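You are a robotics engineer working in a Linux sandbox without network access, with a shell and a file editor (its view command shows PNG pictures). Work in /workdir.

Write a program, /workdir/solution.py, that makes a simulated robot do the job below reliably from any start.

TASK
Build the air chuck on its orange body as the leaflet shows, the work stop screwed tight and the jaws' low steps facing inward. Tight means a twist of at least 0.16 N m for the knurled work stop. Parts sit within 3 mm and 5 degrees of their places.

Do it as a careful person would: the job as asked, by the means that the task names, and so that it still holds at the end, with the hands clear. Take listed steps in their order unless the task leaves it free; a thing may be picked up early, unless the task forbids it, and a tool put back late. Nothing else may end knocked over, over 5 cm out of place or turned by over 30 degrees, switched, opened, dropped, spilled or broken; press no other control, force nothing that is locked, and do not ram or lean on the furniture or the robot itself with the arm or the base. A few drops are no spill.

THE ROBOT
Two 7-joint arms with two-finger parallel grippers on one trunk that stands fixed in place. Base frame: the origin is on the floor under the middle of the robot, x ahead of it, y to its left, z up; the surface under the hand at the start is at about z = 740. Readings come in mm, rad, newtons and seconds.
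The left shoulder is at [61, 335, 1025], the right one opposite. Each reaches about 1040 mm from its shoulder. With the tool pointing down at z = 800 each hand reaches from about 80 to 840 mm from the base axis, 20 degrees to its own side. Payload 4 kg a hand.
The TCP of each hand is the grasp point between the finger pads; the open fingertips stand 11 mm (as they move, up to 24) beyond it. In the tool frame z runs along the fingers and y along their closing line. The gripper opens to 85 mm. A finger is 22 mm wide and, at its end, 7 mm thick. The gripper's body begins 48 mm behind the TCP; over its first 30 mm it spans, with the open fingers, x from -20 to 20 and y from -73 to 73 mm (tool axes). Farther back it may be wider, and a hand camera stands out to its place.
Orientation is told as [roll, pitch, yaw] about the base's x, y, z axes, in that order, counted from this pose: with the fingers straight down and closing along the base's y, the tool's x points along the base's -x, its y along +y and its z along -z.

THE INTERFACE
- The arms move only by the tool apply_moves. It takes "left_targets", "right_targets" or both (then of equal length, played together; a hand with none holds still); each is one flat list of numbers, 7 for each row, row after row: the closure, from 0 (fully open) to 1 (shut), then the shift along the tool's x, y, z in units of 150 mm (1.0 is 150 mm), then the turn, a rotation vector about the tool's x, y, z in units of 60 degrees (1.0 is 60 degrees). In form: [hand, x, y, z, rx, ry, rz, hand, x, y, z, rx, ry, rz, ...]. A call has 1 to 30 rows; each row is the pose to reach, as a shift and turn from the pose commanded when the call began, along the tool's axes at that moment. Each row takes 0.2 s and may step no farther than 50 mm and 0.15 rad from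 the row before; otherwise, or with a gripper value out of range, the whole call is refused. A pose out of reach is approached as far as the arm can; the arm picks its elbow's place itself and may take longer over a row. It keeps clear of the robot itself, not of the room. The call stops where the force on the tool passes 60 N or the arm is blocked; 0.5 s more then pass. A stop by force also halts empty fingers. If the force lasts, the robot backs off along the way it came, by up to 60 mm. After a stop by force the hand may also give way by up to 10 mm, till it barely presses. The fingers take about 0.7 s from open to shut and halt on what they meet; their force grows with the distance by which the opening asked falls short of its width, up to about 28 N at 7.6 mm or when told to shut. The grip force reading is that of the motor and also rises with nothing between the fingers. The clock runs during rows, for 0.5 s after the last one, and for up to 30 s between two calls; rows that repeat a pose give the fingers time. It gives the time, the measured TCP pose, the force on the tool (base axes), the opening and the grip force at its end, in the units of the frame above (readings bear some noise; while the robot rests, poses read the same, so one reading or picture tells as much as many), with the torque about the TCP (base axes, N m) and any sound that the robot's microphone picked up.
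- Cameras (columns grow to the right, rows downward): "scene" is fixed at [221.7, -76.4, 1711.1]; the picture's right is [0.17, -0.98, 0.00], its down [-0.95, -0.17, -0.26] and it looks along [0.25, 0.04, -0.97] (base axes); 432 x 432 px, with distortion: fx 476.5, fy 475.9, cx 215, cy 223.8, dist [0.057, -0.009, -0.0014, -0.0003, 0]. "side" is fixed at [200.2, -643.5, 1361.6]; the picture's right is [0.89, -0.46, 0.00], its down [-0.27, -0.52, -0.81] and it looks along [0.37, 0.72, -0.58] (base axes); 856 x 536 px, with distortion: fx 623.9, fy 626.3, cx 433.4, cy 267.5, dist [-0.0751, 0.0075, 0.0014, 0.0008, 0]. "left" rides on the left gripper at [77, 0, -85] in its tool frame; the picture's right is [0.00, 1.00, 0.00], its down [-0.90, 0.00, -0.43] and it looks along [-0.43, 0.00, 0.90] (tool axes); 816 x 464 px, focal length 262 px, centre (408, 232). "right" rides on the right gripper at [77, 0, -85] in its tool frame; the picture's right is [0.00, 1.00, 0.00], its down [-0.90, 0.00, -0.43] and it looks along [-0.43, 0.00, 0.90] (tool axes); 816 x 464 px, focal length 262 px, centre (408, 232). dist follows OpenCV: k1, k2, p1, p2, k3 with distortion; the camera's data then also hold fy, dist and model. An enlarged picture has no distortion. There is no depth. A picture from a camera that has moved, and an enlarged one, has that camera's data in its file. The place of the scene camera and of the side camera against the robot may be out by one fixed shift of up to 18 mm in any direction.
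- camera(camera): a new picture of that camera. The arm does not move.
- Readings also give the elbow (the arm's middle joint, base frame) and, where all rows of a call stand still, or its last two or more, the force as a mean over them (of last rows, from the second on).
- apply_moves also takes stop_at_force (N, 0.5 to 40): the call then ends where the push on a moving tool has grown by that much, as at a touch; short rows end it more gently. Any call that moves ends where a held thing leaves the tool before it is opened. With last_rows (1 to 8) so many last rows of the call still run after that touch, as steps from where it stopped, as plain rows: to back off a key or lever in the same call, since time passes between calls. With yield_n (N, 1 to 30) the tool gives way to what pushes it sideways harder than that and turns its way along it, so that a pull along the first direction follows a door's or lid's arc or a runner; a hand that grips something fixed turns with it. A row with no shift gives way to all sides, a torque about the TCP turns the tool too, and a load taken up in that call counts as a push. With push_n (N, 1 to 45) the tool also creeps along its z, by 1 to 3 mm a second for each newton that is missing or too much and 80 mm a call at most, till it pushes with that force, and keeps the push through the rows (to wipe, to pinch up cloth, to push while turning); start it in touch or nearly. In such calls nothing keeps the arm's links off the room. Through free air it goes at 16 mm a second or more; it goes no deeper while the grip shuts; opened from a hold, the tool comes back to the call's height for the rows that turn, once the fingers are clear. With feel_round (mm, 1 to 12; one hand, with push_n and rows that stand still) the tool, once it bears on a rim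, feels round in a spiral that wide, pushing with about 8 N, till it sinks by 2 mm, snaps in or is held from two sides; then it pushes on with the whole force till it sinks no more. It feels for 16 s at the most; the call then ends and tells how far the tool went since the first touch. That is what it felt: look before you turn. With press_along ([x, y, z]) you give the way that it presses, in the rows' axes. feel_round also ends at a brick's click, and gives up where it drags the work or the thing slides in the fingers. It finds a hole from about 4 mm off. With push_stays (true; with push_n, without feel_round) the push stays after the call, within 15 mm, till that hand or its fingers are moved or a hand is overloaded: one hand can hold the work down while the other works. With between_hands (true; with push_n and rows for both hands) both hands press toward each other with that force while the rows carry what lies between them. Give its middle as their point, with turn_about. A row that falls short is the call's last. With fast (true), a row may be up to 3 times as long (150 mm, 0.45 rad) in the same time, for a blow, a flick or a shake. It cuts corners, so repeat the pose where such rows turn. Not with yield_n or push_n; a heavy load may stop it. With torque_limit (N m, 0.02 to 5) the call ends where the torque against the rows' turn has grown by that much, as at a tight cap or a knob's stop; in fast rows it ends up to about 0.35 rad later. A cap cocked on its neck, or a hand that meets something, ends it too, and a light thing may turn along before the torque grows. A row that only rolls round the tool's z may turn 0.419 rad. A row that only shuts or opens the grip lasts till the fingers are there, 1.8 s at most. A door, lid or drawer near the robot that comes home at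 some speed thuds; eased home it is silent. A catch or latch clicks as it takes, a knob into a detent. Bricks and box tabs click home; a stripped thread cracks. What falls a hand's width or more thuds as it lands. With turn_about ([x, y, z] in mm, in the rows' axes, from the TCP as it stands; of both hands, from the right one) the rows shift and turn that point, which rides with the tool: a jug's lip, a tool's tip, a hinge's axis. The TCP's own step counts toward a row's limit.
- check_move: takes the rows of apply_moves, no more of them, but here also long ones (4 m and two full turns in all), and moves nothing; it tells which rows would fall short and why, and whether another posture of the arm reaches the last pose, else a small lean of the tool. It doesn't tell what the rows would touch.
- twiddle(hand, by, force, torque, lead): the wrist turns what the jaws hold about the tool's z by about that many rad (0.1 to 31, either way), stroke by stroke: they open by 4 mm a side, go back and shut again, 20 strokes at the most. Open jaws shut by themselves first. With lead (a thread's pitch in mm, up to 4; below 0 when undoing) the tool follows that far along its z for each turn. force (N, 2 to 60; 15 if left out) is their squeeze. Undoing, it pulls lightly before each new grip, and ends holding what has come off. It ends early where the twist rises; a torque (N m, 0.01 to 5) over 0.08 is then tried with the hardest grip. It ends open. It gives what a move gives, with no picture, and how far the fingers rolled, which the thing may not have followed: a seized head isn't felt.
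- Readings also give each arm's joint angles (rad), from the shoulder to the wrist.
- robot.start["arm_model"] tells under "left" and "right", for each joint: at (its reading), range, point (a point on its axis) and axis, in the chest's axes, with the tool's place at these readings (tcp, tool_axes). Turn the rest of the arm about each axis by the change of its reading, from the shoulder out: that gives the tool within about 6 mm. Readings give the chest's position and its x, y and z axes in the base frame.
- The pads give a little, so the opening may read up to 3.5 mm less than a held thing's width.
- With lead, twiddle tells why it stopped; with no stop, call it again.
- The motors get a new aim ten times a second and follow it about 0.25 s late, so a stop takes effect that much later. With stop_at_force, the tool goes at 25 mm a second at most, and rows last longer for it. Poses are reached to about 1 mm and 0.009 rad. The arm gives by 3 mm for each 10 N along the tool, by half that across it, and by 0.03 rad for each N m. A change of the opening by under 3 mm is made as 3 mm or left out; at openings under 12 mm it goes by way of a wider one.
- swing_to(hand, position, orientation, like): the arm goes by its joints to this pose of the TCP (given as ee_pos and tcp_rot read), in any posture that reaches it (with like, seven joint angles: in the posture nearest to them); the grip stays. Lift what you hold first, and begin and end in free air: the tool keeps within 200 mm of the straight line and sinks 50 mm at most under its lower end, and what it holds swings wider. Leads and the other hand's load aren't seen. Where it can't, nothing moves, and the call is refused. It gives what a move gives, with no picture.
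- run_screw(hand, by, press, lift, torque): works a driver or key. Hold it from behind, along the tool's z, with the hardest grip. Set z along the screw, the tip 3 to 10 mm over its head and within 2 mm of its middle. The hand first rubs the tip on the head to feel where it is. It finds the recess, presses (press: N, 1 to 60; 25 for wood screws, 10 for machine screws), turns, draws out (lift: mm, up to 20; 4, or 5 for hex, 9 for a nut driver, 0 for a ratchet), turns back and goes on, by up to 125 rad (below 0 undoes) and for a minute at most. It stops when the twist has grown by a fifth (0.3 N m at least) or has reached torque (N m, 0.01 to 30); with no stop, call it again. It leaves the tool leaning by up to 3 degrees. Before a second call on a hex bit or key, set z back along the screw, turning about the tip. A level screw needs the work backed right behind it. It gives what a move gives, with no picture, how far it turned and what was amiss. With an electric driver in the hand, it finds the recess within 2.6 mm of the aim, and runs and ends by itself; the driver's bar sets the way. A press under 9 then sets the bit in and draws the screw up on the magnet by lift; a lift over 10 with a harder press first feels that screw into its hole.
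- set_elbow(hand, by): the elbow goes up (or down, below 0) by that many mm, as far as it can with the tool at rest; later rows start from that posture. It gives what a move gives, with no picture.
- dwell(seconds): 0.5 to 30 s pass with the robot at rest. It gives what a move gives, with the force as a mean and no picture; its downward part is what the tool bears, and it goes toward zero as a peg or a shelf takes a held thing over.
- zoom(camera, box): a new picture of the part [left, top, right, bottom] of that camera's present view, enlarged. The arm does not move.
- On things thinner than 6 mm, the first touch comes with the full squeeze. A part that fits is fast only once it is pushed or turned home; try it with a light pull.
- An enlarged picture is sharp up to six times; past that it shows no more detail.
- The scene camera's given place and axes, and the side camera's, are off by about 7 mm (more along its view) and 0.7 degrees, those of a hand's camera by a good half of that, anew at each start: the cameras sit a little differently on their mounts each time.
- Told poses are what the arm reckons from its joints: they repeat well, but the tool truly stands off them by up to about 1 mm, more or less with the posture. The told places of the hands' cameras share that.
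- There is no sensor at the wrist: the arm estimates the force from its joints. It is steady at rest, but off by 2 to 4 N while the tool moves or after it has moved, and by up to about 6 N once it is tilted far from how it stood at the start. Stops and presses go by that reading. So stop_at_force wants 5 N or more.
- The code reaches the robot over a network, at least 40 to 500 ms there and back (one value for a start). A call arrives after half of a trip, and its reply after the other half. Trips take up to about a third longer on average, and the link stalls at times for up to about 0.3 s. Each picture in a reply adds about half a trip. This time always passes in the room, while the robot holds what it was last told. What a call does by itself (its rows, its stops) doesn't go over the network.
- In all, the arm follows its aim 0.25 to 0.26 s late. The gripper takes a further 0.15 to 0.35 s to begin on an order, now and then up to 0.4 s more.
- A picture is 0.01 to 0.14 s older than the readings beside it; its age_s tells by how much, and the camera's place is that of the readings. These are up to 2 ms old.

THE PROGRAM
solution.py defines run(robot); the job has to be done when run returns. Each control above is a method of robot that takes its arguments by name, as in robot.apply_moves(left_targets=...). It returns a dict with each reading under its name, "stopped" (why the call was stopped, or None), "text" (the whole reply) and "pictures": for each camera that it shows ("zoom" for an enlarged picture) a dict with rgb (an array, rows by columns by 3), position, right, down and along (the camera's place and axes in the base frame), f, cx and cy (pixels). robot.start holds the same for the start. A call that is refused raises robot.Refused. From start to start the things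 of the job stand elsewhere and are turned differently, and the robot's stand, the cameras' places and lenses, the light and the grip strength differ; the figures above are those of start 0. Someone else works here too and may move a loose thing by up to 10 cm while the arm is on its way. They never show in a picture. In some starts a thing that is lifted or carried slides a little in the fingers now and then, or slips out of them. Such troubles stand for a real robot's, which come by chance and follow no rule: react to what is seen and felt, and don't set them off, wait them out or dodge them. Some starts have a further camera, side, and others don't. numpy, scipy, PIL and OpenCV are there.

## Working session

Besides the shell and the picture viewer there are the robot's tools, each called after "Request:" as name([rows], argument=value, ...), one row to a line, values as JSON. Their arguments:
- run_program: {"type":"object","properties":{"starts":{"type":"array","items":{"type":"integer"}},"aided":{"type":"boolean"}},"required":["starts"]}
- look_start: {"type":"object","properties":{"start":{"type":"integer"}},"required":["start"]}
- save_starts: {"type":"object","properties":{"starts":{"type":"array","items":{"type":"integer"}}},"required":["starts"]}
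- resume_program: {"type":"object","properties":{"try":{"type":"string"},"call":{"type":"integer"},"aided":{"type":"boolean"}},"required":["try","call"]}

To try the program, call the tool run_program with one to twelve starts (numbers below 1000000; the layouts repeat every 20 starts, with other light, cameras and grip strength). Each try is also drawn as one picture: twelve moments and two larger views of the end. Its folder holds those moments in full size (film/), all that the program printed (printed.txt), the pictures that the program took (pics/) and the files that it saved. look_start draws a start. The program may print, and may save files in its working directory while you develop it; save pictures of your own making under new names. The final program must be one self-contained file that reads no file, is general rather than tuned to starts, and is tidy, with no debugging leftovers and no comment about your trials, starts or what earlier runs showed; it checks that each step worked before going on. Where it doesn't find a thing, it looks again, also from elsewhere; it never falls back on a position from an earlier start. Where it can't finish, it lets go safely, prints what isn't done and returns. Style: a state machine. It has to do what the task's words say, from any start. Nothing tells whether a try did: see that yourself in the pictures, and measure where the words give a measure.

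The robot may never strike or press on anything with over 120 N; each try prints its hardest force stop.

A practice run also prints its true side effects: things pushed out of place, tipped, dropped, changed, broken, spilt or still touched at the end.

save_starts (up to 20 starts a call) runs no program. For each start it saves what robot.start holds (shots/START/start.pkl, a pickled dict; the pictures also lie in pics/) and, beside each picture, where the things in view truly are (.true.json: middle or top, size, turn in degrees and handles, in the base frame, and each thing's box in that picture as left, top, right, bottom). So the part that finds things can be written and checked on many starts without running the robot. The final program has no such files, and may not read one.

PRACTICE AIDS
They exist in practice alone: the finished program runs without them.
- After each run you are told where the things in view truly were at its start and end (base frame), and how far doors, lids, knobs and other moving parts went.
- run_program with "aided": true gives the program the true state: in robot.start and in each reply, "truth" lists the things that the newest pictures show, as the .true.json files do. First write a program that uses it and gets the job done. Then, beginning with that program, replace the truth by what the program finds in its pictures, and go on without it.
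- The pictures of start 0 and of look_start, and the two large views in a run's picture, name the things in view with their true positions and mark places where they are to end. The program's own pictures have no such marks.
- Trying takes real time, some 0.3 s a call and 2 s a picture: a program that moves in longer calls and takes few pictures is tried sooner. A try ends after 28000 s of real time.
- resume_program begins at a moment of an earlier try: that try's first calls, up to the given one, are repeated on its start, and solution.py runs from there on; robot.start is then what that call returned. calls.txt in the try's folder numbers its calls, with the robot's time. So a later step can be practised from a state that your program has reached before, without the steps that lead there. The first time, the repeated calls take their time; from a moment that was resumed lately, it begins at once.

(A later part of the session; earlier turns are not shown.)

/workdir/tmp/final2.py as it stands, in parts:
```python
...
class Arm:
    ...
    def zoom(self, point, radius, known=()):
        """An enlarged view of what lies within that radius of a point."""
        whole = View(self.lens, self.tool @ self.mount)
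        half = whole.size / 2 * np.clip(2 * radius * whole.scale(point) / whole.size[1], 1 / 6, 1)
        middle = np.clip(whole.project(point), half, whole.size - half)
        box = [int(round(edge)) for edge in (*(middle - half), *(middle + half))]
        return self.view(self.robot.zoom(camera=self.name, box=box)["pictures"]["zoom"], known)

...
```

View /workdir/tmp/m.png

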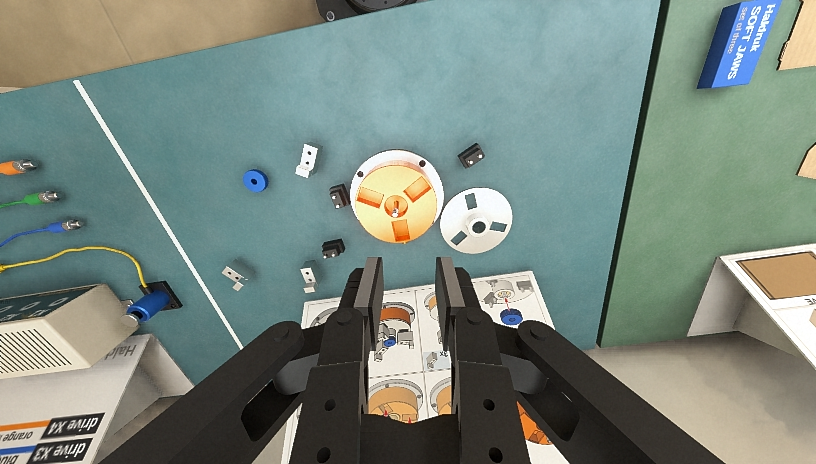

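Request:
run_program(starts=[255,257,259,260,261,262,263,264,265,266,268,272])

```text
start 255: the program ran to its end; ended at 976 s after 356 calls; force stops 0; side effects: none; picture: runs/039_start255/film.png
truly, at the start (base frame, mm): chuck piston middle [410.0, 45.0, 759.0], turned -78.0 degrees; chuck cover middle [598.0, 98.0, 752.0], turned -142.0 degrees; master jaw middle [478.0, 87.0, 759.0], turned 116.0 degrees; stepped top jaw middle [455.0, -129.0, 760.0], turned -31.0 degrees; master jaw middle [601.0, -141.0, 759.0], turned 93.0 degrees; stepped top jaw middle [643.0, -192.0, 760.0], turned 1.0 degrees; master jaw middle [517.0, -105.0, 759.0], turned -174.0 degrees; stepped top jaw middle [619.0, -315.0, 760.0], turned 35.0 degrees; knurled work stop middle [473.0, -222.0, 747.0], turned 19.0 degrees; soft jaw pack middle [415.0, 422.0, 750.0], turned -4.0 degrees
truly, at the end (base frame, mm): chuck piston middle [535.0, -20.0, 788.0], turned 75.0 degrees; chuck cover middle [536.0, -20.0, 798.0], turned 150.0 degrees; master jaw middle [516.0, 13.0, 789.0], turned 120.0 degrees; stepped top jaw middle [576.0, -20.0, 820.0], turned 0.0 degrees; master jaw middle [516.0, -53.0, 789.0], turned 60.0 degrees; stepped top jaw middle [515.0, -56.0, 820.0], turned -120.0 degrees; master jaw middle [573.0, -20.0, 789.0], turned -180.0 degrees; stepped top jaw middle [514.0, 16.0, 820.0], turned 120.0 degrees; knurled work stop middle [535.0, -20.0, 817.0], turned -81.0 degrees; soft jaw pack middle [415.0, 422.0, 750.0], turned -4.0 degrees; brown sample mailer right inner wall middle [400.0, 521.0, 741.0], turned to 0.0 degrees (shut 90.0, open 0.0); orange plug middle [395.0, -558.0, 748.0], turned 0.0 degrees; brown sample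 mailer right wall top middle [400.0, 554.0, 741.0], turned to 0.0 degrees (shut 90.0, open 0.0); green plug middle [443.0, -558.0, 748.0], turned 0.0 degrees; blue plug middle [491.0, -558.0, 748.0], turned 0.0 degrees; brown sample mailer right outer wall middle [400.0, 588.0, 741.0], turned to -0.0 degrees (shut 90.0, open 0.0)
truly, parts that move: brown sample mailer right inner wall turns from 90 (shut) to 0 (open) degrees: 0 at the start, 0 to 0 on the way, 0 at the end; brown sample mailer right wall top turns from 90 (shut) to 0 (open) degrees: 0 at the start, 0 to 0 on the way, 0 at the end; brown sample mailer right outer wall turns from 90 (shut) to 0 (open) degrees: -0 at the start, -0 to -0 on the way, -0 at the end; brown sample mailer right front ear turns from 90 (shut) to 0 (open) degrees: -0 at the start, -0 to -0 on the way, -0 at the end; brown sample mailer right back ear turns from 90 (shut) to 0 (open) degrees: 0 at the start, 0 to 0 on the way, 0 at the end; brown sample mailer right lid wing turns from 90 (shut) to 0 (open) degrees: 0 at the start, 0 to 0 on the way, 0 at the end
Setback in carry: the left arm stopped short: stopped in row 6 (left hand): the held thing left the tool; the commanded pose is now the measured one
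Setback in carry: the right arm stopped short: stopped in row 6 (right hand): the held thing left the tool; the commanded pose is now the measured one
Setback in pick: the master jaw is no longer where it was
Setback in carry: the left arm stopped short: stopped in row 8 (left hand): the held thing left the tool; the commanded pose is now the measured one
Setback in carry: the left arm stopped short: stopped in row 5 (left hand): the held thing left the tool; the commanded pose is now the measured one
Setback in carry: the right arm stopped short: stopped in row 5 (right hand): the held thing left the tool; the commanded pose is now the measured one
The chuck is built: all parts are in their places and the work stop is tight.

start 257: the program ran to its end; ended at 527 s after 227 calls; force stops 0; side effects: none; picture: runs/039_start257/film.png
truly, at the start (base frame, mm): chuck piston middle [414.0, 261.0, 759.0], turned -48.0 degrees; chuck cover middle [565.0, 195.0, 752.0], turned -7.0 degrees; master jaw middle [443.0, -84.0, 759.0], turned 28.0 degrees; stepped top jaw middle [554.0, -109.0, 760.0], turned 0.0 degrees; master jaw middle [502.0, -217.0, 759.0], turned -139.0 degrees; stepped top jaw middle [432.0, -190.0, 760.0], turned 170.0 degrees; master jaw middle [650.0, -118.0, 759.0], turned -153.0 degrees; stepped top jaw middle [387.0, 5.0, 760.0], turned 169.0 degrees; knurled work stop middle [398.0, 115.0, 747.0], turned -119.0 degrees; air chuck leaflet middle [787.0, 109.0, 873.0], turned -89.0 degrees; soft jaw pack middle [415.0, 472.0, 750.0], turned -4.0 degrees
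truly, at the end (base frame, mm): chuck piston middle [535.0, 30.0, 788.0], turned -79.0 degrees; chuck cover middle [535.0, 30.0, 798.0], turned 30.0 degrees; master jaw middle [516.0, -3.0, 789.0], turned 60.0 degrees; stepped top jaw middle [576.0, 31.0, 820.0], turned 0.0 degrees; master jaw middle [516.0, 63.0, 789.0], turned -60.0 degrees; stepped top jaw middle [515.0, -5.0, 820.0], turned -120.0 degrees; master jaw middle [573.0, 30.0, 789.0], turned 180.0 degrees; stepped top jaw middle [515.0, 66.0, 820.0], turned 120.0 degrees; knurled work stop middle [535.0, 30.0, 817.0], turned 110.0 degrees; orange plug middle [395.0, -508.0, 748.0], turned 0.0 degrees; green plug middle [443.0, -508.0, 748.0], turned 0.0 degrees; soft jaw pack middle [415.0, 472.0, 750.0], turned -4.0 degrees; blue plug middle [491.0, -508.0, 748.0], turned 0.0 degrees; brown sample mailer right inner wall middle [400.0, 571.0, 741.0], turned to 0.0 degrees (shut 90.0, open 0.0); brown sample mailer right wall top middle [400.0, 604.0, 741.0], turned to 0.0 degrees (shut 90.0, open 0.0); brown sample mailer right outer wall middle [400.0, 638.0, 741.0], turned to -0.0 degrees (shut 90.0, open 0.0)
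truly, parts that move: brown sample mailer right inner wall turns from 90 (shut) to 0 (open) degrees: 0 at the start, 0 to 0 on the way, 0 at the end; brown sample mailer right wall top turns from 90 (shut) to 0 (open) degrees: 0 at the start, 0 to 0 on the way, 0 at the end; brown sample mailer right outer wall turns from 90 (shut) to 0 (open) degrees: -0 at the start, -0 to -0 on the way, -0 at the end; brown sample mailer right front ear turns from 90 (shut) to 0 (open) degrees: -0 at the start, -0 to -0 on the way, -0 at the end; brown sample mailer right back ear turns from 90 (shut) to 0 (open) degrees: 0 at the start, 0 to 0 on the way, 0 at the end
The chuck is built: all parts are in their places and the work stop is tight.

start 259: the program ran to its end; ended at 677 s after 298 calls; force stops 0; side effects: none; picture: runs/039_start259/film.png
truly, at the start (base frame, mm): chuck piston middle [505.0, 11.0, 759.0], turned 18.0 degrees; chuck cover middle [656.0, 246.0, 752.0], turned -34.0 degrees; master jaw middle [651.0, -283.0, 759.0], turned 84.0 degrees; stepped top jaw middle [451.0, -133.0, 760.0], turned 105.0 degrees; master jaw middle [507.0, -182.0, 759.0], turned 101.0 degrees; stepped top jaw middle [730.0, -64.0, 760.0], turned -110.0 degrees; master jaw middle [765.0, -139.0, 759.0], turned -121.0 degrees; stepped top jaw middle [602.0, -80.0, 760.0], turned 40.0 degrees; knurled work stop middle [497.0, 246.0, 747.0], turned -91.0 degrees; orange plug middle [495.0, -507.0, 748.0], turned 0.0 degrees; green plug middle [543.0, -507.0, 748.0], turned 0.0 degrees; blue plug middle [591.0, -507.0, 748.0], turned 0.0 degrees
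truly, at the end (base frame, mm): chuck piston middle [635.0, 30.0, 788.0], turned 35.0 degrees; chuck cover middle [635.0, 30.0, 798.0], turned -90.0 degrees; master jaw middle [616.0, 63.0, 789.0], turned 120.0 degrees; stepped top jaw middle [615.0, 66.0, 820.0], turned 120.0 degrees; master jaw middle [616.0, -2.0, 789.0], turned 60.0 degrees; stepped top jaw middle [676.0, 30.0, 820.0], turned 0.0 degrees; master jaw middle [673.0, 30.0, 789.0], turned 180.0 degrees; stepped top jaw middle [615.0, -5.0, 820.0], turned -120.0 degrees; knurled work stop middle [635.0, 30.0, 817.0], turned 110.0 degrees; orange plug middle [495.0, -507.0, 748.0], turned 0.0 degrees; soft jaw pack middle [515.0, 472.0, 750.0], turned -4.0 degrees; green plug middle [543.0, -507.0, 748.0], turned 0.0 degrees; blue plug middle [591.0, -507.0, 748.0], turned 0.0 degrees; brown sample mailer right inner wall middle [500.0, 571.0, 741.0], turned to 0.0 degrees (shut 90.0, open 0.0); brown sample mailer right wall top middle [500.0, 604.0, 741.0], turned to 0.0 degrees (shut 90.0, open 0.0); brown sample mailer right front ear middle [414.0, 647.0, 741.0], turned to -0.0 degrees (shut 90.0, open 0.0)
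truly, parts that move: brown sample mailer right inner wall turns from 90 (shut) to 0 (open) degrees: 0 at the start, 0 to 0 on the way, 0 at the end; brown sample mailer right wall top turns from 90 (shut) to 0 (open) degrees: 0 at the start, 0 to 0 on the way, 0 at the end; brown sample mailer right front ear turns from 90 (shut) to 0 (open) degrees: -0 at the start, -0 to -0 on the way, -0 at the end; brown sample mailer right outer wall turns from 90 (shut) to 0 (open) degrees: -0 at the start, -0 to -0 on the way, -0 at the end; brown sample mailer right back ear turns from 90 (shut) to 0 (open) degrees: 0 at the start, 0 to 0 on the way, 0 at the end; brown sample mailer right lid wing turns from 90 (shut) to 0 (open) degrees: 0 at the start, 0 to 0 on the way, 0 at the end
Setback in pick: the piston is no longer where it was
The chuck is built: all parts are in their places and the work stop is tight.

start 260: the program ran to its end; ended at 550 s after 231 calls; force stops 0; side effects: none; picture: runs/039_start260/film.png
truly, at the start (base frame, mm): chuck piston middle [417.0, -101.0, 759.0], turned -8.0 degrees; chuck cover middle [602.0, 246.0, 752.0], turned -31.0 degrees; master jaw middle [601.0, -169.0, 759.0], turned 72.0 degrees; stepped top jaw middle [522.0, -147.0, 760.0], turned -177.0 degrees; master jaw middle [396.0, -39.0, 759.0], turned 113.0 degrees; stepped top jaw middle [477.0, -244.0, 760.0], turned -156.0 degrees; master jaw middle [622.0, -58.0, 759.0], turned -107.0 degrees; stepped top jaw middle [525.0, -301.0, 760.0], turned -57.0 degrees; knurled work stop middle [378.0, 233.0, 747.0], turned -164.0 degrees; air chuck leaflet middle [808.0, 37.0, 873.0], turned -89.0 degrees; soft jaw pack middle [415.0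, 472.0, 750.0], turned -4.0 degrees
truly, at the end (base frame, mm): chuck piston middle [535.0, 30.0, 788.0], turned -8.0 degrees; chuck cover middle [536.0, 30.0, 798.0], turned -90.0 degrees; master jaw middle [573.0, 30.0, 789.0], turned -180.0 degrees; stepped top jaw middle [515.0, -5.0, 820.0], turned -120.0 degrees; master jaw middle [516.0, 63.0, 789.0], turned 120.0 degrees; stepped top jaw middle [515.0, 66.0, 820.0], turned 120.0 degrees; master jaw middle [516.0, -3.0, 789.0], turned -120.0 degrees; stepped top jaw middle [576.0, 30.0, 820.0], turned 0.0 degrees; knurled work stop middle [535.0, 30.0, 817.0], turned 37.0 degrees; soft jaw pack middle [415.0, 472.0, 750.0], turned -4.0 degrees; orange plug middle [395.0, -507.0, 748.0], turned 0.0 degrees; green plug middle [443.0, -507.0, 748.0], turned 0.0 degrees; blue plug middle [491.0, -507.0, 748.0], turned 0.0 degrees; brown sample mailer right inner wall middle [400.0, 571.0, 741.0], turned to 0.0 degrees (shut 90.0, open 0.0); brown sample mailer right wall top middle [400.0, 604.0, 741.0], turned to 0.0 degrees (shut 90.0, open 0.0); brown sample mailer right outer wall middle [400.0, 638.0, 741.0], turned to -0.0 degrees (shut 90.0, open 0.0)
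truly, parts that move: brown sample mailer right inner wall turns from 90 (shut) to 0 (open) degrees: 0 at the start, 0 to 0 on the way, 0 at the end; brown sample mailer right wall top turns from 90 (shut) to 0 (open) degrees: 0 at the start, 0 to 0 on the way, 0 at the end; brown sample mailer right outer wall turns from 90 (shut) to 0 (open) degrees: -0 at the start, -0 to -0 on the way, -0 at the end; brown sample mailer right back ear turns from 90 (shut) to 0 (open) degrees: 0 at the start, 0 to 0 on the way, 0 at the end; brown sample mailer right front ear turns from 90 (shut) to 0 (open) degrees: -0 at the start, -0 to -0 on the way, -0 at the end; brown sample mailer right lid wing turns from 90 (shut) to 0 (open) degrees: 0 at the start, 0 to 0 on the way, 0 at the end
The chuck is built: all parts are in their places and the work stop is tight.

start 261: the program ran to its end; ended at 593 s after 240 calls; force stops 0; side effects: none; picture: runs/039_start261/film.png
truly, at the start (base frame, mm): chuck piston middle [412.0, 96.0, 759.0], turned 13.0 degrees; chuck cover middle [473.0, 228.0, 752.0], turned 17.0 degrees; master jaw middle [412.0, 11.0, 759.0], turned 65.0 degrees; stepped top jaw middle [357.0, 49.0, 760.0], turned -35.0 degrees; master jaw middle [534.0, -249.0, 759.0], turned 98.0 degrees; stepped top jaw middle [411.0, -96.0, 760.0], turned -131.0 degrees; master jaw middle [656.0, 127.0, 759.0], turned 38.0 degrees; stepped top jaw middle [487.0, -128.0, 760.0], turned 161.0 degrees; knurled work stop middle [362.0, 234.0, 747.0], turned 84.0 degrees; soft jaw pack middle [415.0, 472.0, 750.0], turned -4.0 degrees; air chuck leaflet middle [813.0, 41.0, 873.0], turned -91.0 degrees; blue plug middle [491.0, -508.0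, 748.0], turned 0.0 degrees; green plug middle [443.0, -508.0, 748.0], turned 0.0 degrees; brown sample mailer right inner wall middle [400.0, 571.0, 741.0], turned to 0.0 degrees (shut 90.0, open 0.0)
truly, at the end (base frame, mm): chuck piston middle [535.0, 30.0, 788.0], turned 21.0 degrees; chuck cover middle [536.0, 30.0, 798.0], turned 30.0 degrees; master jaw middle [516.0, -3.0, 789.0], turned 60.0 degrees; stepped top jaw middle [577.0, 30.0, 820.0], turned 0.0 degrees; master jaw middle [516.0, 63.0, 789.0], turned 120.0 degrees; stepped top jaw middle [514.0, -5.0, 820.0], turned -119.0 degrees; master jaw middle [573.0, 30.0, 789.0], turned 0.0 degrees; stepped top jaw middle [515.0, 66.0, 820.0], turned 120.0 degrees; knurled work stop middle [535.0, 30.0, 817.0], turned -76.0 degrees; soft jaw pack middle [415.0, 472.0, 750.0], turned -4.0 degrees; orange plug middle [395.0, -508.0, 748.0], turned 0.0 degrees; green plug middle [443.0, -508.0, 748.0], turned 0.0 degrees; blue plug middle [491.0, -508.0, 748.0], turned 0.0 degrees; brown sample mailer right inner wall middle [400.0, 571.0, 741.0], turned to 0.0 degrees (shut 90.0, open 0.0); brown sample mailer right wall top middle [400.0, 604.0, 741.0], turned to 0.0 degrees (shut 90.0, open 0.0); brown sample mailer right outer wall middle [400.0, 638.0, 741.0], turned to -0.0 degrees (shut 90.0, open 0.0)
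truly, parts that move: brown sample mailer right inner wall turns from 90 (shut) to 0 (open) degrees: 0 at the start, 0 to 0 on the way, 0 at the end; brown sample mailer right wall top turns from 90 (shut) to 0 (open) degrees: 0 at the start, 0 to 0 on the way, 0 at the end; brown sample mailer right outer wall turns from 90 (shut) to 0 (open) degrees: -0 at the start, -0 to -0 on the way, -0 at the end; brown sample mailer right front ear turns from 90 (shut) to 0 (open) degrees: -0 at the start, -0 to -0 on the way, -0 at the end; brown sample mailer right back ear turns from 90 (shut) to 0 (open) degrees: 0 at the start, 0 to 0 on the way, 0 at the end; brown sample mailer right lid wing turns from 90 (shut) to 0 (open) degrees: 0 at the start, 0 to 0 on the way, 0 at the end
Setback in pick: the piston is no longer where it was
The chuck is built: all parts are in their places and the work stop is tight.

start 262: the program ran to its end; ended at 525 s after 220 calls; force stops 0; side effects: none; picture: runs/039_start262/film.png
truly, at the start (base frame, mm): chuck piston middle [435.0, 238.0, 759.0], turned -9.0 degrees; chuck cover middle [626.0, 219.0, 752.0], turned 154.0 degrees; master jaw middle [506.0, -120.0, 759.0], turned -96.0 degrees; stepped top jaw middle [545.0, -185.0, 760.0], turned 161.0 degrees; master jaw middle [492.0, -71.0, 759.0], turned 157.0 degrees; stepped top jaw middle [589.0, -346.0, 760.0], turned 8.0 degrees; master jaw middle [469.0, 30.0, 759.0], turned -53.0 degrees; stepped top jaw middle [700.0, -61.0, 760.0], turned -164.0 degrees; knurled work stop middle [431.0, 86.0, 747.0], turned 97.0 degrees; soft jaw pack middle [465.0, 422.0, 750.0], turned -4.0 degrees
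truly, at the end (base frame, mm): chuck piston middle [585.0, -20.0, 788.0], turned -39.0 degrees; chuck cover middle [585.0, -20.0, 798.0], turned 150.0 degrees; master jaw middle [566.0, -53.0, 789.0], turned -120.0 degrees; stepped top jaw middle [564.0, -55.0, 820.0], turned -120.0 degrees; master jaw middle [623.0, -20.0, 789.0], turned -180.0 degrees; stepped top jaw middle [564.0, 16.0, 820.0], turned 120.0 degrees; master jaw middle [566.0, 13.0, 789.0], turned -60.0 degrees; stepped top jaw middle [626.0, -20.0, 820.0], turned 0.0 degrees; knurled work stop middle [585.0, -20.0, 817.0], turned -34.0 degrees; soft jaw pack middle [465.0, 422.0, 750.0], turned -4.0 degrees; brown sample mailer right inner wall middle [450.0, 521.0, 741.0], turned to 0.0 degrees (shut 90.0, open 0.0); orange plug middle [445.0, -557.0, 748.0], turned 0.0 degrees; brown sample mailer right wall top middle [450.0, 554.0, 741.0], turned to 0.0 degrees (shut 90.0, open 0.0); green plug middle [493.0, -557.0, 748.0], turned 0.0 degrees; brown sample mailer right outer wall middle [450.0, 588.0, 741.0], turned to -0.0 degrees (shut 90.0, open 0.0); brown sample mailer right front ear middle [364.0, 597.0, 741.0], turned to -0.0 degrees (shut 90.0, open 0.0)
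truly, parts that move: brown sample mailer right inner wall turns from 90 (shut) to 0 (open) degrees: 0 at the start, 0 to 0 on the way, 0 at the end; brown sample mailer right wall top turns from 90 (shut) to 0 (open) degrees: 0 at the start, 0 to 0 on the way, 0 at the end; brown sample mailer right outer wall turns from 90 (shut) to 0 (open) degrees: -0 at the start, -0 to -0 on the way, -0 at the end; brown sample mailer right front ear turns from 90 (shut) to 0 (open) degrees: -0 at the start, -0 to -0 on the way, -0 at the end; brown sample mailer right back ear turns from 90 (shut) to 0 (open) degrees: 0 at the start, 0 to 0 on the way, 0 at the end
The chuck is built: all parts are in their places and the work stop is tight.

start 263: the program ran to its end; ended at 847 s after 343 calls; force stops 0; side effects: none; picture: runs/039_start263/film.png
truly, at the start (base frame, mm): chuck piston middle [594.0, 117.0, 759.0], turned -41.0 degrees; chuck cover middle [578.0, 261.0, 752.0], turned -179.0 degrees; master jaw middle [527.0, -219.0, 759.0], turned -157.0 degrees; stepped top jaw middle [583.0, -77.0, 760.0], turned 24.0 degrees; master jaw middle [434.0, -334.0, 759.0], turned -26.0 degrees; stepped top jaw middle [519.0, -123.0, 760.0], turned -53.0 degrees; master jaw middle [416.0, -116.0, 759.0], turned 98.0 degrees; stepped top jaw middle [397.0, -30.0, 760.0], turned 155.0 degrees; knurled work stop middle [432.0, 252.0, 747.0], turned -61.0 degrees; air chuck leaflet middle [760.0, 101.0, 873.0], turned -88.0 degrees
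truly, at the end (base frame, mm): chuck piston middle [535.0, 30.0, 788.0], turned -41.0 degrees; chuck cover middle [535.0, 30.0, 798.0], turned 150.0 degrees; master jaw middle [516.0, -3.0, 789.0], turned -120.0 degrees; stepped top jaw middle [576.0, 30.0, 820.0], turned 0.0 degrees; master jaw middle [573.0, 30.0, 789.0], turned 0.0 degrees; stepped top jaw middle [515.0, -6.0, 820.0], turned -120.0 degrees; master jaw middle [516.0, 63.0, 789.0], turned 120.0 degrees; stepped top jaw middle [515.0, 66.0, 820.0], turned 120.0 degrees; knurled work stop middle [535.0, 30.0, 817.0], turned -156.0 degrees; soft jaw pack middle [415.0, 472.0, 750.0], turned -4.0 degrees; orange plug middle [395.0, -508.0, 748.0], turned 0.0 degrees; green plug middle [443.0, -508.0, 748.0], turned 0.0 degrees; blue plug middle [491.0, -508.0, 748.0], turned 0.0 degrees; brown sample mailer right inner wall middle [400.0, 571.0, 741.0], turned to 0.0 degrees (shut 90.0, open 0.0); brown sample mailer right wall top middle [400.0, 604.0, 741.0], turned to 0.0 degrees (shut 90.0, open 0.0); brown sample mailer right outer wall middle [400.0, 638.0, 741.0], turned to -0.0 degrees (shut 90.0, open 0.0)
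truly, parts that move: brown sample mailer right inner wall turns from 90 (shut) to 0 (open) degrees: 0 at the start, 0 to 0 on the way, 0 at the end; brown sample mailer right wall top turns from 90 (shut) to 0 (open) degrees: 0 at the start, 0 to 0 on the way, 0 at the end; brown sample mailer right outer wall turns from 90 (shut) to 0 (open) degrees: -0 at the start, -0 to -0 on the way, -0 at the end; brown sample mailer right back ear turns from 90 (shut) to 0 (open) degrees: 0 at the start, 0 to 0 on the way, 0 at the end; brown sample mailer right front ear turns from 90 (shut) to 0 (open) degrees: -0 at the start, -0 to -0 on the way, -0 at the end
Setback in carry: the left arm stopped short: stopped in row 5 (left hand): the held thing left the tool; the commanded pose is now the measured one
Setback in carry: the left arm stopped short: stopped in row 3 (left hand): the held thing left the tool; the commanded pose is now the measured one
Setback in carry: the right arm stopped short: stopped in row 6 (right hand): the held thing left the tool; the commanded pose is now the measured one
Setback in pick: the top jaw is no longer where it was
Setback in carry: the right arm stopped short: stopped in row 4 (right hand): the held thing left the tool; the commanded pose is now the measured one
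The chuck is built: all parts are in their places and the work stop is tight.

start 264: the program ran to its end; ended at 633 s after 226 calls; force stops 0; side effects: none; picture: runs/039_start264/film.png
truly, at the start (base frame, mm): chuck piston middle [513.0, -138.0, 759.0], turned 179.0 degrees; chuck cover middle [425.0, 200.0, 752.0], turned -88.0 degrees; master jaw middle [531.0, -190.0, 759.0], turned -74.0 degrees; stepped top jaw middle [452.0, -90.0, 760.0], turned 53.0 degrees; master jaw middle [591.0, -78.0, 759.0], turned -22.0 degrees; stepped top jaw middle [355.0, 24.0, 760.0], turned 33.0 degrees; master jaw middle [309.0, -196.0, 759.0], turned -133.0 degrees; stepped top jaw middle [571.0, -298.0, 760.0], turned 89.0 degrees; knurled work stop middle [560.0, 149.0, 747.0], turned 95.0 degrees; air chuck leaflet middle [749.0, 40.0, 873.0], turned -86.0 degrees; blue plug middle [441.0, -508.0, 748.0], turned 0.0 degrees; green plug middle [393.0, -508.0, 748.0], turned 0.0 degrees; orange plug middle [345.0, -508.0, 748.0], turned 0.0 degrees
truly, at the end (base frame, mm): chuck piston middle [485.0, 30.0, 788.0], turned 180.0 degrees; chuck cover middle [485.0, 30.0, 798.0], turned -90.0 degrees; master jaw middle [466.0, 63.0, 789.0], turned -60.0 degrees; stepped top jaw middle [464.0, 65.0, 820.0], turned 120.0 degrees; master jaw middle [523.0, 30.0, 789.0], turned 0.0 degrees; stepped top jaw middle [526.0, 30.0, 820.0], turned 0.0 degrees; master jaw middle [466.0, -3.0, 789.0], turned -120.0 degrees; stepped top jaw middle [464.0, -5.0, 820.0], turned -120.0 degrees; knurled work stop middle [485.0, 30.0, 817.0], turned -65.0 degrees; soft jaw pack middle [365.0, 472.0, 750.0], turned -4.0 degrees; green plug middle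 [393.0, -508.0, 748.0], turned 0.0 degrees; blue plug middle [441.0, -508.0, 748.0], turned 0.0 degrees; orange plug middle [345.0, -508.0, 748.0], turned 0.0 degrees; brown sample mailer right inner wall middle [350.0, 571.0, 741.0], turned to 0.0 degrees (shut 90.0, open 0.0); brown sample mailer right wall top middle [350.0, 604.0, 741.0], turned to 0.0 degrees (shut 90.0, open 0.0); brown sample mailer right outer wall middle [350.0, 638.0, 741.0], turned to -0.0 degrees (shut 90.0, open 0.0)
truly, parts that move: brown sample mailer right inner wall turns from 90 (shut) to 0 (open) degrees: 0 at the start, 0 to 0 on the way, 0 at the end; brown sample mailer right wall top turns from 90 (shut) to 0 (open) degrees: 0 at the start, 0 to 0 on the way, 0 at the end; brown sample mailer right outer wall turns from 90 (shut) to 0 (open) degrees: -0 at the start, -0 to -0 on the way, -0 at the end; brown sample mailer right back ear turns from 90 (shut) to 0 (open) degrees: 0 at the start, 0 to 0 on the way, 0 at the end; brown sample mailer right front ear turns from 90 (shut) to 0 (open) degrees: -0 at the start, -0 to -0 on the way, -0 at the end; brown sample mailer right lid wing turns from 90 (shut) to 0 (open) degrees: 0 at the start, 0 to 0 on the way, 0 at the end
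The chuck is built: all parts are in their places and the work stop is tight.

start 265: the program ran to its end; ended at 528 s after 233 calls; force stops 0; side effects: none; picture: runs/039_start265/film.png
truly, at the start (base frame, mm): chuck piston middle [534.0, 118.0, 759.0], turned 116.0 degrees; chuck cover middle [643.0, 46.0, 752.0], turned 88.0 degrees; master jaw middle [605.0, -222.0, 759.0], turned -121.0 degrees; stepped top jaw middle [564.0, -280.0, 760.0], turned -64.0 degrees; master jaw middle [408.0, -73.0, 759.0], turned 160.0 degrees; stepped top jaw middle [518.0, -434.0, 760.0], turned 56.0 degrees; master jaw middle [543.0, -345.0, 759.0], turned -49.0 degrees; stepped top jaw middle [450.0, -263.0, 760.0], turned 7.0 degrees; knurled work stop middle [508.0, -196.0, 747.0], turned -110.0 degrees; green plug middle [493.0, -657.0, 748.0], turned 0.0 degrees; orange plug middle [445.0, -657.0, 748.0], turned 0.0 degrees; blue plug middle [541.0, -657.0, 748.0], turned 0.0 degrees; soft jaw pack middle [465.0, 322.0, 750.0], turned -4.0 degrees
truly, at the end (base frame, mm): chuck piston middle [585.0, -120.0, 788.0], turned 87.0 degrees; chuck cover middle [585.0, -120.0, 798.0], turned 30.0 degrees; master jaw middle [566.0, -153.0, 789.0], turned -120.0 degrees; stepped top jaw middle [565.0, -155.0, 820.0], turned -120.0 degrees; master jaw middle [566.0, -87.0, 789.0], turned 120.0 degrees; stepped top jaw middle [565.0, -84.0, 820.0], turned 120.0 degrees; master jaw middle [623.0, -120.0, 789.0], turned 0.0 degrees; stepped top jaw middle [626.0, -120.0, 820.0], turned 0.0 degrees; knurled work stop middle [585.0, -120.0, 817.0], turned 119.0 degrees; brown sample mailer right inner wall middle [450.0, 421.0, 741.0],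 turned to 0.0 degrees (shut 90.0, open 0.0); soft jaw pack middle [465.0, 322.0, 750.0], turned -4.0 degrees; brown sample mailer right wall top middle [450.0, 454.0, 741.0], turned to 0.0 degrees (shut 90.0, open 0.0); brown sample mailer right outer wall middle [450.0, 488.0, 741.0], turned to -0.0 degrees (shut 90.0, open 0.0); brown sample mailer right front ear middle [364.0, 497.0, 741.0], turned to -0.0 degrees (shut 90.0, open 0.0); brown sample mailer right back ear middle [535.0, 497.0, 741.0], turned to 0.0 degrees (shut 90.0, open 0.0); brown sample mailer front wall middle [363.0, 617.0, 741.0], turned to 0.0 degrees (shut 90.0, open 0.0)
truly, parts that move: brown sample mailer right inner wall turns from 90 (shut) to 0 (open) degrees: 0 at the start, 0 to 0 on the way, 0 at the end; brown sample mailer right wall top turns from 90 (shut) to 0 (open) degrees: 0 at the start, 0 to 0 on the way, 0 at the end; brown sample mailer right outer wall turns from 90 (shut) to 0 (open) degrees: -0 at the start, -0 to -0 on the way, -0 at the end; brown sample mailer right front ear turns from 90 (shut) to 0 (open) degrees: -0 at the start, -0 to -0 on the way, -0 at the end; brown sample mailer right back ear turns from 90 (shut) to 0 (open) degrees: 0 at the start, 0 to 0 on the way, 0 at the end; brown sample mailer front wall turns from 90 (shut) to 0 (open) degrees: 0 at the start, 0 to 0 on the way, 0 at the end
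The chuck is built: all parts are in their places and the work stop is tight.

start 266: the program ran to its end; ended at 867 s after 360 calls; force stops 0; side effects: none; picture: runs/039_start266/film.png
truly, at the start (base frame, mm): chuck piston middle [441.0, 141.0, 759.0], turned -16.0 degrees; chuck cover middle [565.0, 134.0, 752.0], turned 82.0 degrees; master jaw middle [525.0, 36.0, 759.0], turned -174.0 degrees; stepped top jaw middle [402.0, 79.0, 760.0], turned -105.0 degrees; master jaw middle [505.0, -430.0, 759.0], turned 145.0 degrees; stepped top jaw middle [697.0, -241.0, 760.0], turned -52.0 degrees; master jaw middle [701.0, -71.0, 759.0], turned 14.0 degrees; stepped top jaw middle [661.0, 17.0, 760.0], turned 134.0 degrees; knurled work stop middle [517.0, -176.0, 747.0], turned 147.0 degrees; soft jaw pack middle [465.0, 372.0, 750.0], turned -4.0 degrees; green plug middle [493.0, -607.0, 748.0], turned 0.0 degrees; orange plug middle [445.0, -607.0, 748.0], turned 0.0 degrees; blue plug middle [541.0, -607.0, 748.0], turned 0.0 degrees
truly, at the end (base frame, mm): chuck piston middle [585.0, -70.0, 788.0], turned -46.0 degrees; chuck cover middle [585.0, -70.0, 798.0], turned 30.0 degrees; master jaw middle [623.0, -70.0, 789.0], turned 180.0 degrees; stepped top jaw middle [565.0, -106.0, 820.0], turned -120.0 degrees; master jaw middle [566.0, -37.0, 789.0], turned 120.0 degrees; stepped top jaw middle [626.0, -70.0, 820.0], turned 0.0 degrees; master jaw middle [566.0, -103.0, 789.0], turned 60.0 degrees; stepped top jaw middle [565.0, -35.0, 820.0], turned 120.0 degrees; knurled work stop middle [585.0, -70.0, 817.0], turned 17.0 degrees; soft jaw pack middle [465.0, 372.0, 750.0], turned -4.0 degrees; brown sample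 mailer right inner wall middle [450.0, 471.0, 741.0], turned to 0.0 degrees (shut 90.0, open 0.0); brown sample mailer right wall top middle [450.0, 504.0, 741.0], turned to 0.0 degrees (shut 90.0, open 0.0); brown sample mailer right outer wall middle [450.0, 538.0, 741.0], turned to -0.0 degrees (shut 90.0, open 0.0); brown sample mailer right front ear middle [364.0, 547.0, 741.0], turned to -0.0 degrees (shut 90.0, open 0.0); brown sample mailer right back ear middle [535.0, 547.0, 741.0], turned to 0.0 degrees (shut 90.0, open 0.0); orange plug middle [445.0, -607.0, 748.0], turned 0.0 degrees
truly, parts that move: brown sample mailer right inner wall turns from 90 (shut) to 0 (open) degrees: 0 at the start, 0 to 0 on the way, 0 at the end; brown sample mailer right wall top turns from 90 (shut) to 0 (open) degrees: 0 at the start, 0 to 0 on the way, 0 at the end; brown sample mailer right outer wall turns from 90 (shut) to 0 (open) degrees: -0 at the start, -0 to -0 on the way, -0 at the end; brown sample mailer right front ear turns from 90 (shut) to 0 (open) degrees: -0 at the start, -0 to -0 on the way, -0 at the end; brown sample mailer right back ear turns from 90 (shut) to 0 (open) degrees: 0 at the start, 0 to 0 on the way, 0 at the end; brown sample mailer front wall turns from 90 (shut) to 0 (open) degrees: 0 at the start, 0 to 0 on the way, 0 at the end
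Setback in pick: the master jaw is no longer where it was
The chuck is built: all parts are in their places and the work stop is tight.

start 268: the program ran to its end; ended at 590 s after 230 calls; force stops 0; side effects: none; picture: runs/039_start268/film.png
truly, at the start (base frame, mm): chuck piston middle [322.0, 330.0, 759.0], turned -122.0 degrees; chuck cover middle [462.0, 236.0, 752.0], turned 179.0 degrees; master jaw middle [494.0, -115.0, 759.0], turned 48.0 degrees; stepped top jaw middle [527.0, -49.0, 760.0], turned 71.0 degrees; master jaw middle [299.0, -236.0, 759.0], turned 142.0 degrees; stepped top jaw middle [403.0, -119.0, 760.0], turned 127.0 degrees; master jaw middle [583.0, 200.0, 759.0], turned -148.0 degrees; stepped top jaw middle [618.0, 73.0, 760.0], turned 75.0 degrees; knurled work stop middle [562.0, 315.0, 747.0], turned 134.0 degrees; soft jaw pack middle [365.0, 522.0, 750.0], turned -4.0 degrees; brown sample mailer right lid wing middle [523.0, 708.0, 741.0], turned to 0.0 degrees (shut 90.0, open 0.0); brown sample mailer right back ear middle [436.0, 697.0, 741.0], turned to 0.0 degrees (shut 90.0, open 0.0); brown sample mailer right inner wall middle [350.0, 621.0, 741.0], turned to 0.0 degrees (shut 90.0, open 0.0); brown sample mailer right wall top middle [350.0, 654.0, 741.0], turned to 0.0 degrees (shut 90.0, open 0.0); brown sample mailer right outer wall middle [350.0, 688.0, 741.0], turned to -0.0 degrees (shut 90.0, open 0.0); air chuck leaflet middle [767.0, 155.0, 873.0], turned -89.0 degrees
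truly, at the end (base frame, mm): chuck piston middle [485.0, 80.0, 788.0], turned -151.0 degrees; chuck cover middle [485.0, 80.0, 798.0], turned 150.0 degrees; master jaw middle [466.0, 47.0, 789.0], turned 60.0 degrees; stepped top jaw middle [465.0, 115.0, 820.0], turned 120.0 degrees; master jaw middle [466.0, 112.0, 789.0], turned 120.0 degrees; stepped top jaw middle [465.0, 44.0, 820.0], turned -120.0 degrees; master jaw middle [523.0, 80.0, 789.0], turned -180.0 degrees; stepped top jaw middle [526.0, 80.0, 820.0], turned 0.0 degrees; knurled work stop middle [485.0, 80.0, 817.0], turned -25.0 degrees; green plug middle [393.0, -458.0, 748.0], turned 0.0 degrees; blue plug middle [441.0, -458.0, 748.0], turned 0.0 degrees; orange plug middle [345.0, -458.0, 748.0], turned 0.0 degrees; soft jaw pack middle [365.0, 522.0, 750.0], turned -4.0 degrees; brown sample mailer right inner wall middle [350.0, 621.0, 741.0], turned to 0.0 degrees (shut 90.0, open 0.0); brown sample mailer right wall top middle [350.0, 654.0, 741.0], turned to 0.0 degrees (shut 90.0, open 0.0); brown sample mailer right outer wall middle [350.0, 688.0, 741.0], turned to -0.0 degrees (shut 90.0, open 0.0)
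truly, parts that move: brown sample mailer right lid wing turns from 90 (shut) to 0 (open) degrees: 0 at the start, 0 to 0 on the way, 0 at the end; brown sample mailer right back ear turns from 90 (shut) to 0 (open) degrees: 0 at the start, 0 to 0 on the way, 0 at the end; brown sample mailer right inner wall turns from 90 (shut) to 0 (open) degrees: 0 at the start, 0 to 0 on the way, 0 at the end; brown sample mailer right wall top turns from 90 (shut) to 0 (open) degrees: 0 at the start, 0 to 0 on the way, 0 at the end; brown sample mailer right outer wall turns from 90 (shut) to 0 (open) degrees: -0 at the start, -0 to -0 on the way, -0 at the end; brown sample mailer right front ear turns from 90 (shut) to 0 (open) degrees: -0 at the start, -0 to -0 on the way, -0 at the end
The chuck is built: all parts are in their places and the work stop is tight.

start 272: the program ran to its end; ended at 690 s after 257 calls; force stops 0; side effects: none; picture: runs/039_start272/film.png
truly, at the start (base frame, mm): chuck piston middle [657.0, -134.0, 759.0], turned 133.0 degrees; chuck cover middle [452.0, 157.0, 752.0], turned -118.0 degrees; master jaw middle [418.0, -68.0, 759.0], turned 96.0 degrees; stepped top jaw middle [605.0, -152.0, 760.0], turned 74.0 degrees; master jaw middle [664.0, -333.0, 759.0], turned 52.0 degrees; stepped top jaw middle [369.0, -203.0, 760.0], turned 96.0 degrees; master jaw middle [360.0, -93.0, 759.0], turned 111.0 degrees; stepped top jaw middle [442.0, -221.0, 760.0], turned -36.0 degrees; knurled work stop middle [610.0, 166.0, 747.0], turned 12.0 degrees; green plug middle [443.0, -557.0, 748.0], turned 0.0 degrees; orange plug middle [395.0, -557.0, 748.0], turned 0.0 degrees; blue plug middle [491.0, -557.0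, 748.0], turned 0.0 degrees
truly, at the end (base frame, mm): chuck piston middle [535.0, -20.0, 788.0], turned 121.0 degrees; chuck cover middle [535.0, -20.0, 798.0], turned -90.0 degrees; master jaw middle [516.0, -53.0, 789.0], turned 60.0 degrees; stepped top jaw middle [514.0, 16.0, 820.0], turned 120.0 degrees; master jaw middle [573.0, -20.0, 789.0], turned 0.0 degrees; stepped top jaw middle [515.0, -56.0, 820.0], turned -120.0 degrees; master jaw middle [516.0, 13.0, 789.0], turned 120.0 degrees; stepped top jaw middle [576.0, -20.0, 820.0], turned 0.0 degrees; knurled work stop middle [535.0, -20.0, 817.0], turned -161.0 degrees; soft jaw pack middle [415.0, 422.0, 750.0], turned -4.0 degrees; orange plug middle [395.0, -557.0, 748.0], turned 0.0 degrees; green plug middle [443.0, -557.0, 748.0], turned 0.0 degrees; blue plug middle [491.0, -557.0, 748.0], turned 0.0 degrees; brown sample mailer right inner wall middle [400.0, 521.0, 741.0], turned to 0.0 degrees (shut 90.0, open 0.0); brown sample mailer right wall top middle [400.0, 554.0, 741.0], turned to 0.0 degrees (shut 90.0, open 0.0); brown sample mailer right outer wall middle [400.0, 588.0, 741.0], turned to -0.0 degrees (shut 90.0, open 0.0)
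truly, parts that move: brown sample mailer right inner wall turns from 90 (shut) to 0 (open) degrees: 0 at the start, 0 to 0 on the way, 0 at the end; brown sample mailer right wall top turns from 90 (shut) to 0 (open) degrees: 0 at the start, 0 to 0 on the way, 0 at the end; brown sample mailer right outer wall turns from 90 (shut) to 0 (open) degrees: -0 at the start, -0 to -0 on the way, -0 at the end; brown sample mailer right back ear turns from 90 (shut) to 0 (open) degrees: 0 at the start, 0 to 0 on the way, 0 at the end; brown sample mailer right front ear turns from 90 (shut) to 0 (open) degrees: -0 at the start, -0 to -0 on the way, -0 at the end; brown sample mailer right lid wing turns from 90 (shut) to 0 (open) degrees: 0 at the start, 0 to 0 on the way, 0 at the end
Setback in carry: the right arm stopped short: stopped in row 5 (right hand): the held thing left the tool; the commanded pose is now the measured one
Setback in pick: the fingers do not hold the work stop
The chuck is built: all parts are in their places and the work stop is tight.
```

```bash
cd /workdir && md5sum solution.py tmp/final2.py runs/039_start272/solution.py runs/037_start220/solution.py && for k in "left the tool" "no longer where it was" "does not go in" "askew" "do not hold" "Not done" "chuck is built"; do echo "$k: tries $(grep -l "$k" runs/03[789]_*/printed.txt | wc -l), events $(cat runs/03[789]_*/printed.txt | grep -c "$k")"; done; python3 - <<'E'
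import cv2,glob,numpy as np
ims=[]
for r in ('039_start266','039_start272'):
    ps=sorted(glob.glob(f'runs/{r}/pics/*zoom.png'),key=lambda p:int(p.split('/')[-1].split('_')[0]))
    ims.append(np.hstack([cv2.resize(cv2.imread(p),(408,232)) for p in ps[-4:]]))
cv2.imwrite('tmp/m.png',np.vstack(ims))
E
```

```text
c58b9dc30310774a2d3786c9742437d9  solution.py
c58b9dc30310774a2d3786c9742437d9  tmp/final2.py
c58b9dc30310774a2d3786c9742437d9  runs/039_start272/solution.py
c58b9dc30310774a2d3786c9742437d9  runs/037_start220/solution.py
left the tool: tries 12, events 23
no longer where it was: tries 11, events 11
does not go in: tries 2, events 2
askew: tries 1, events 1
do not hold: tries 1, events 1
Not done: tries 1, events 1
chuck is built: tries 31, events 31
```

View /workdir/tmp/m.png

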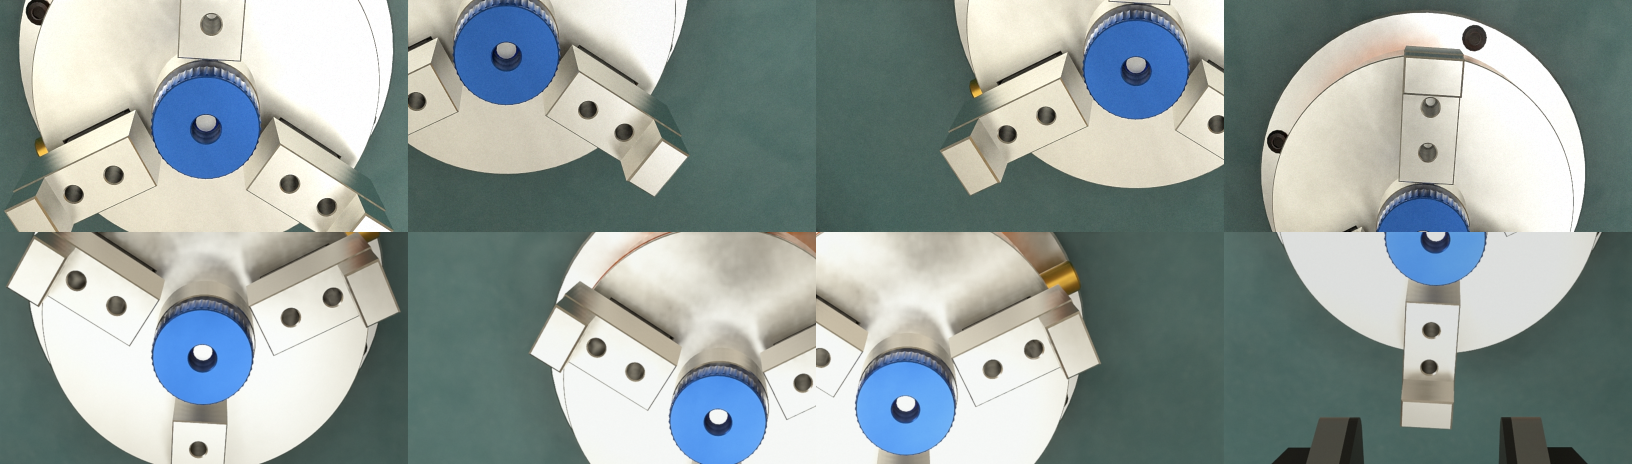

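View /workdir/runs/039_start266/film.png

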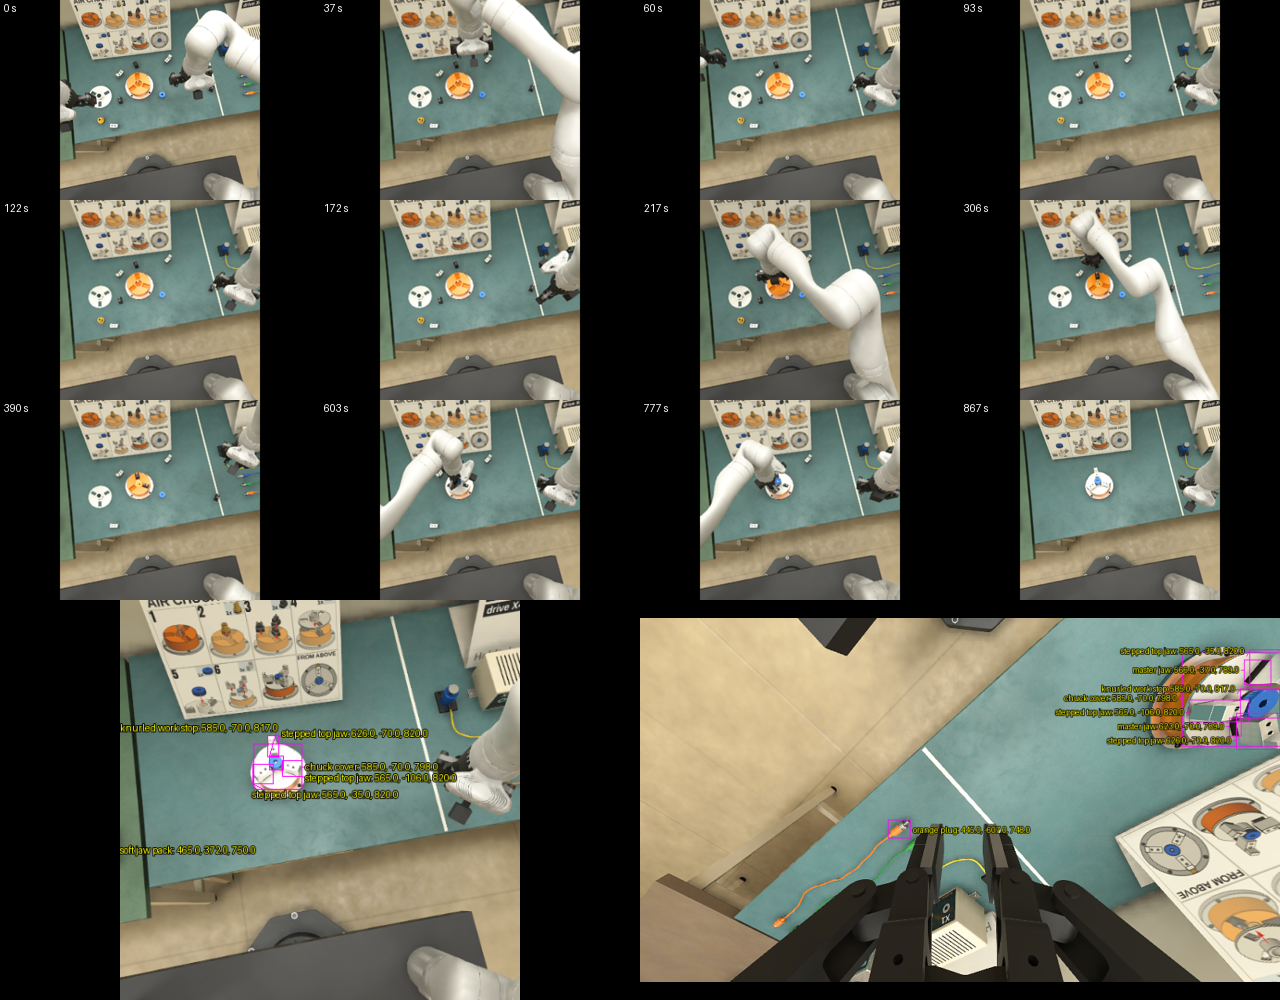

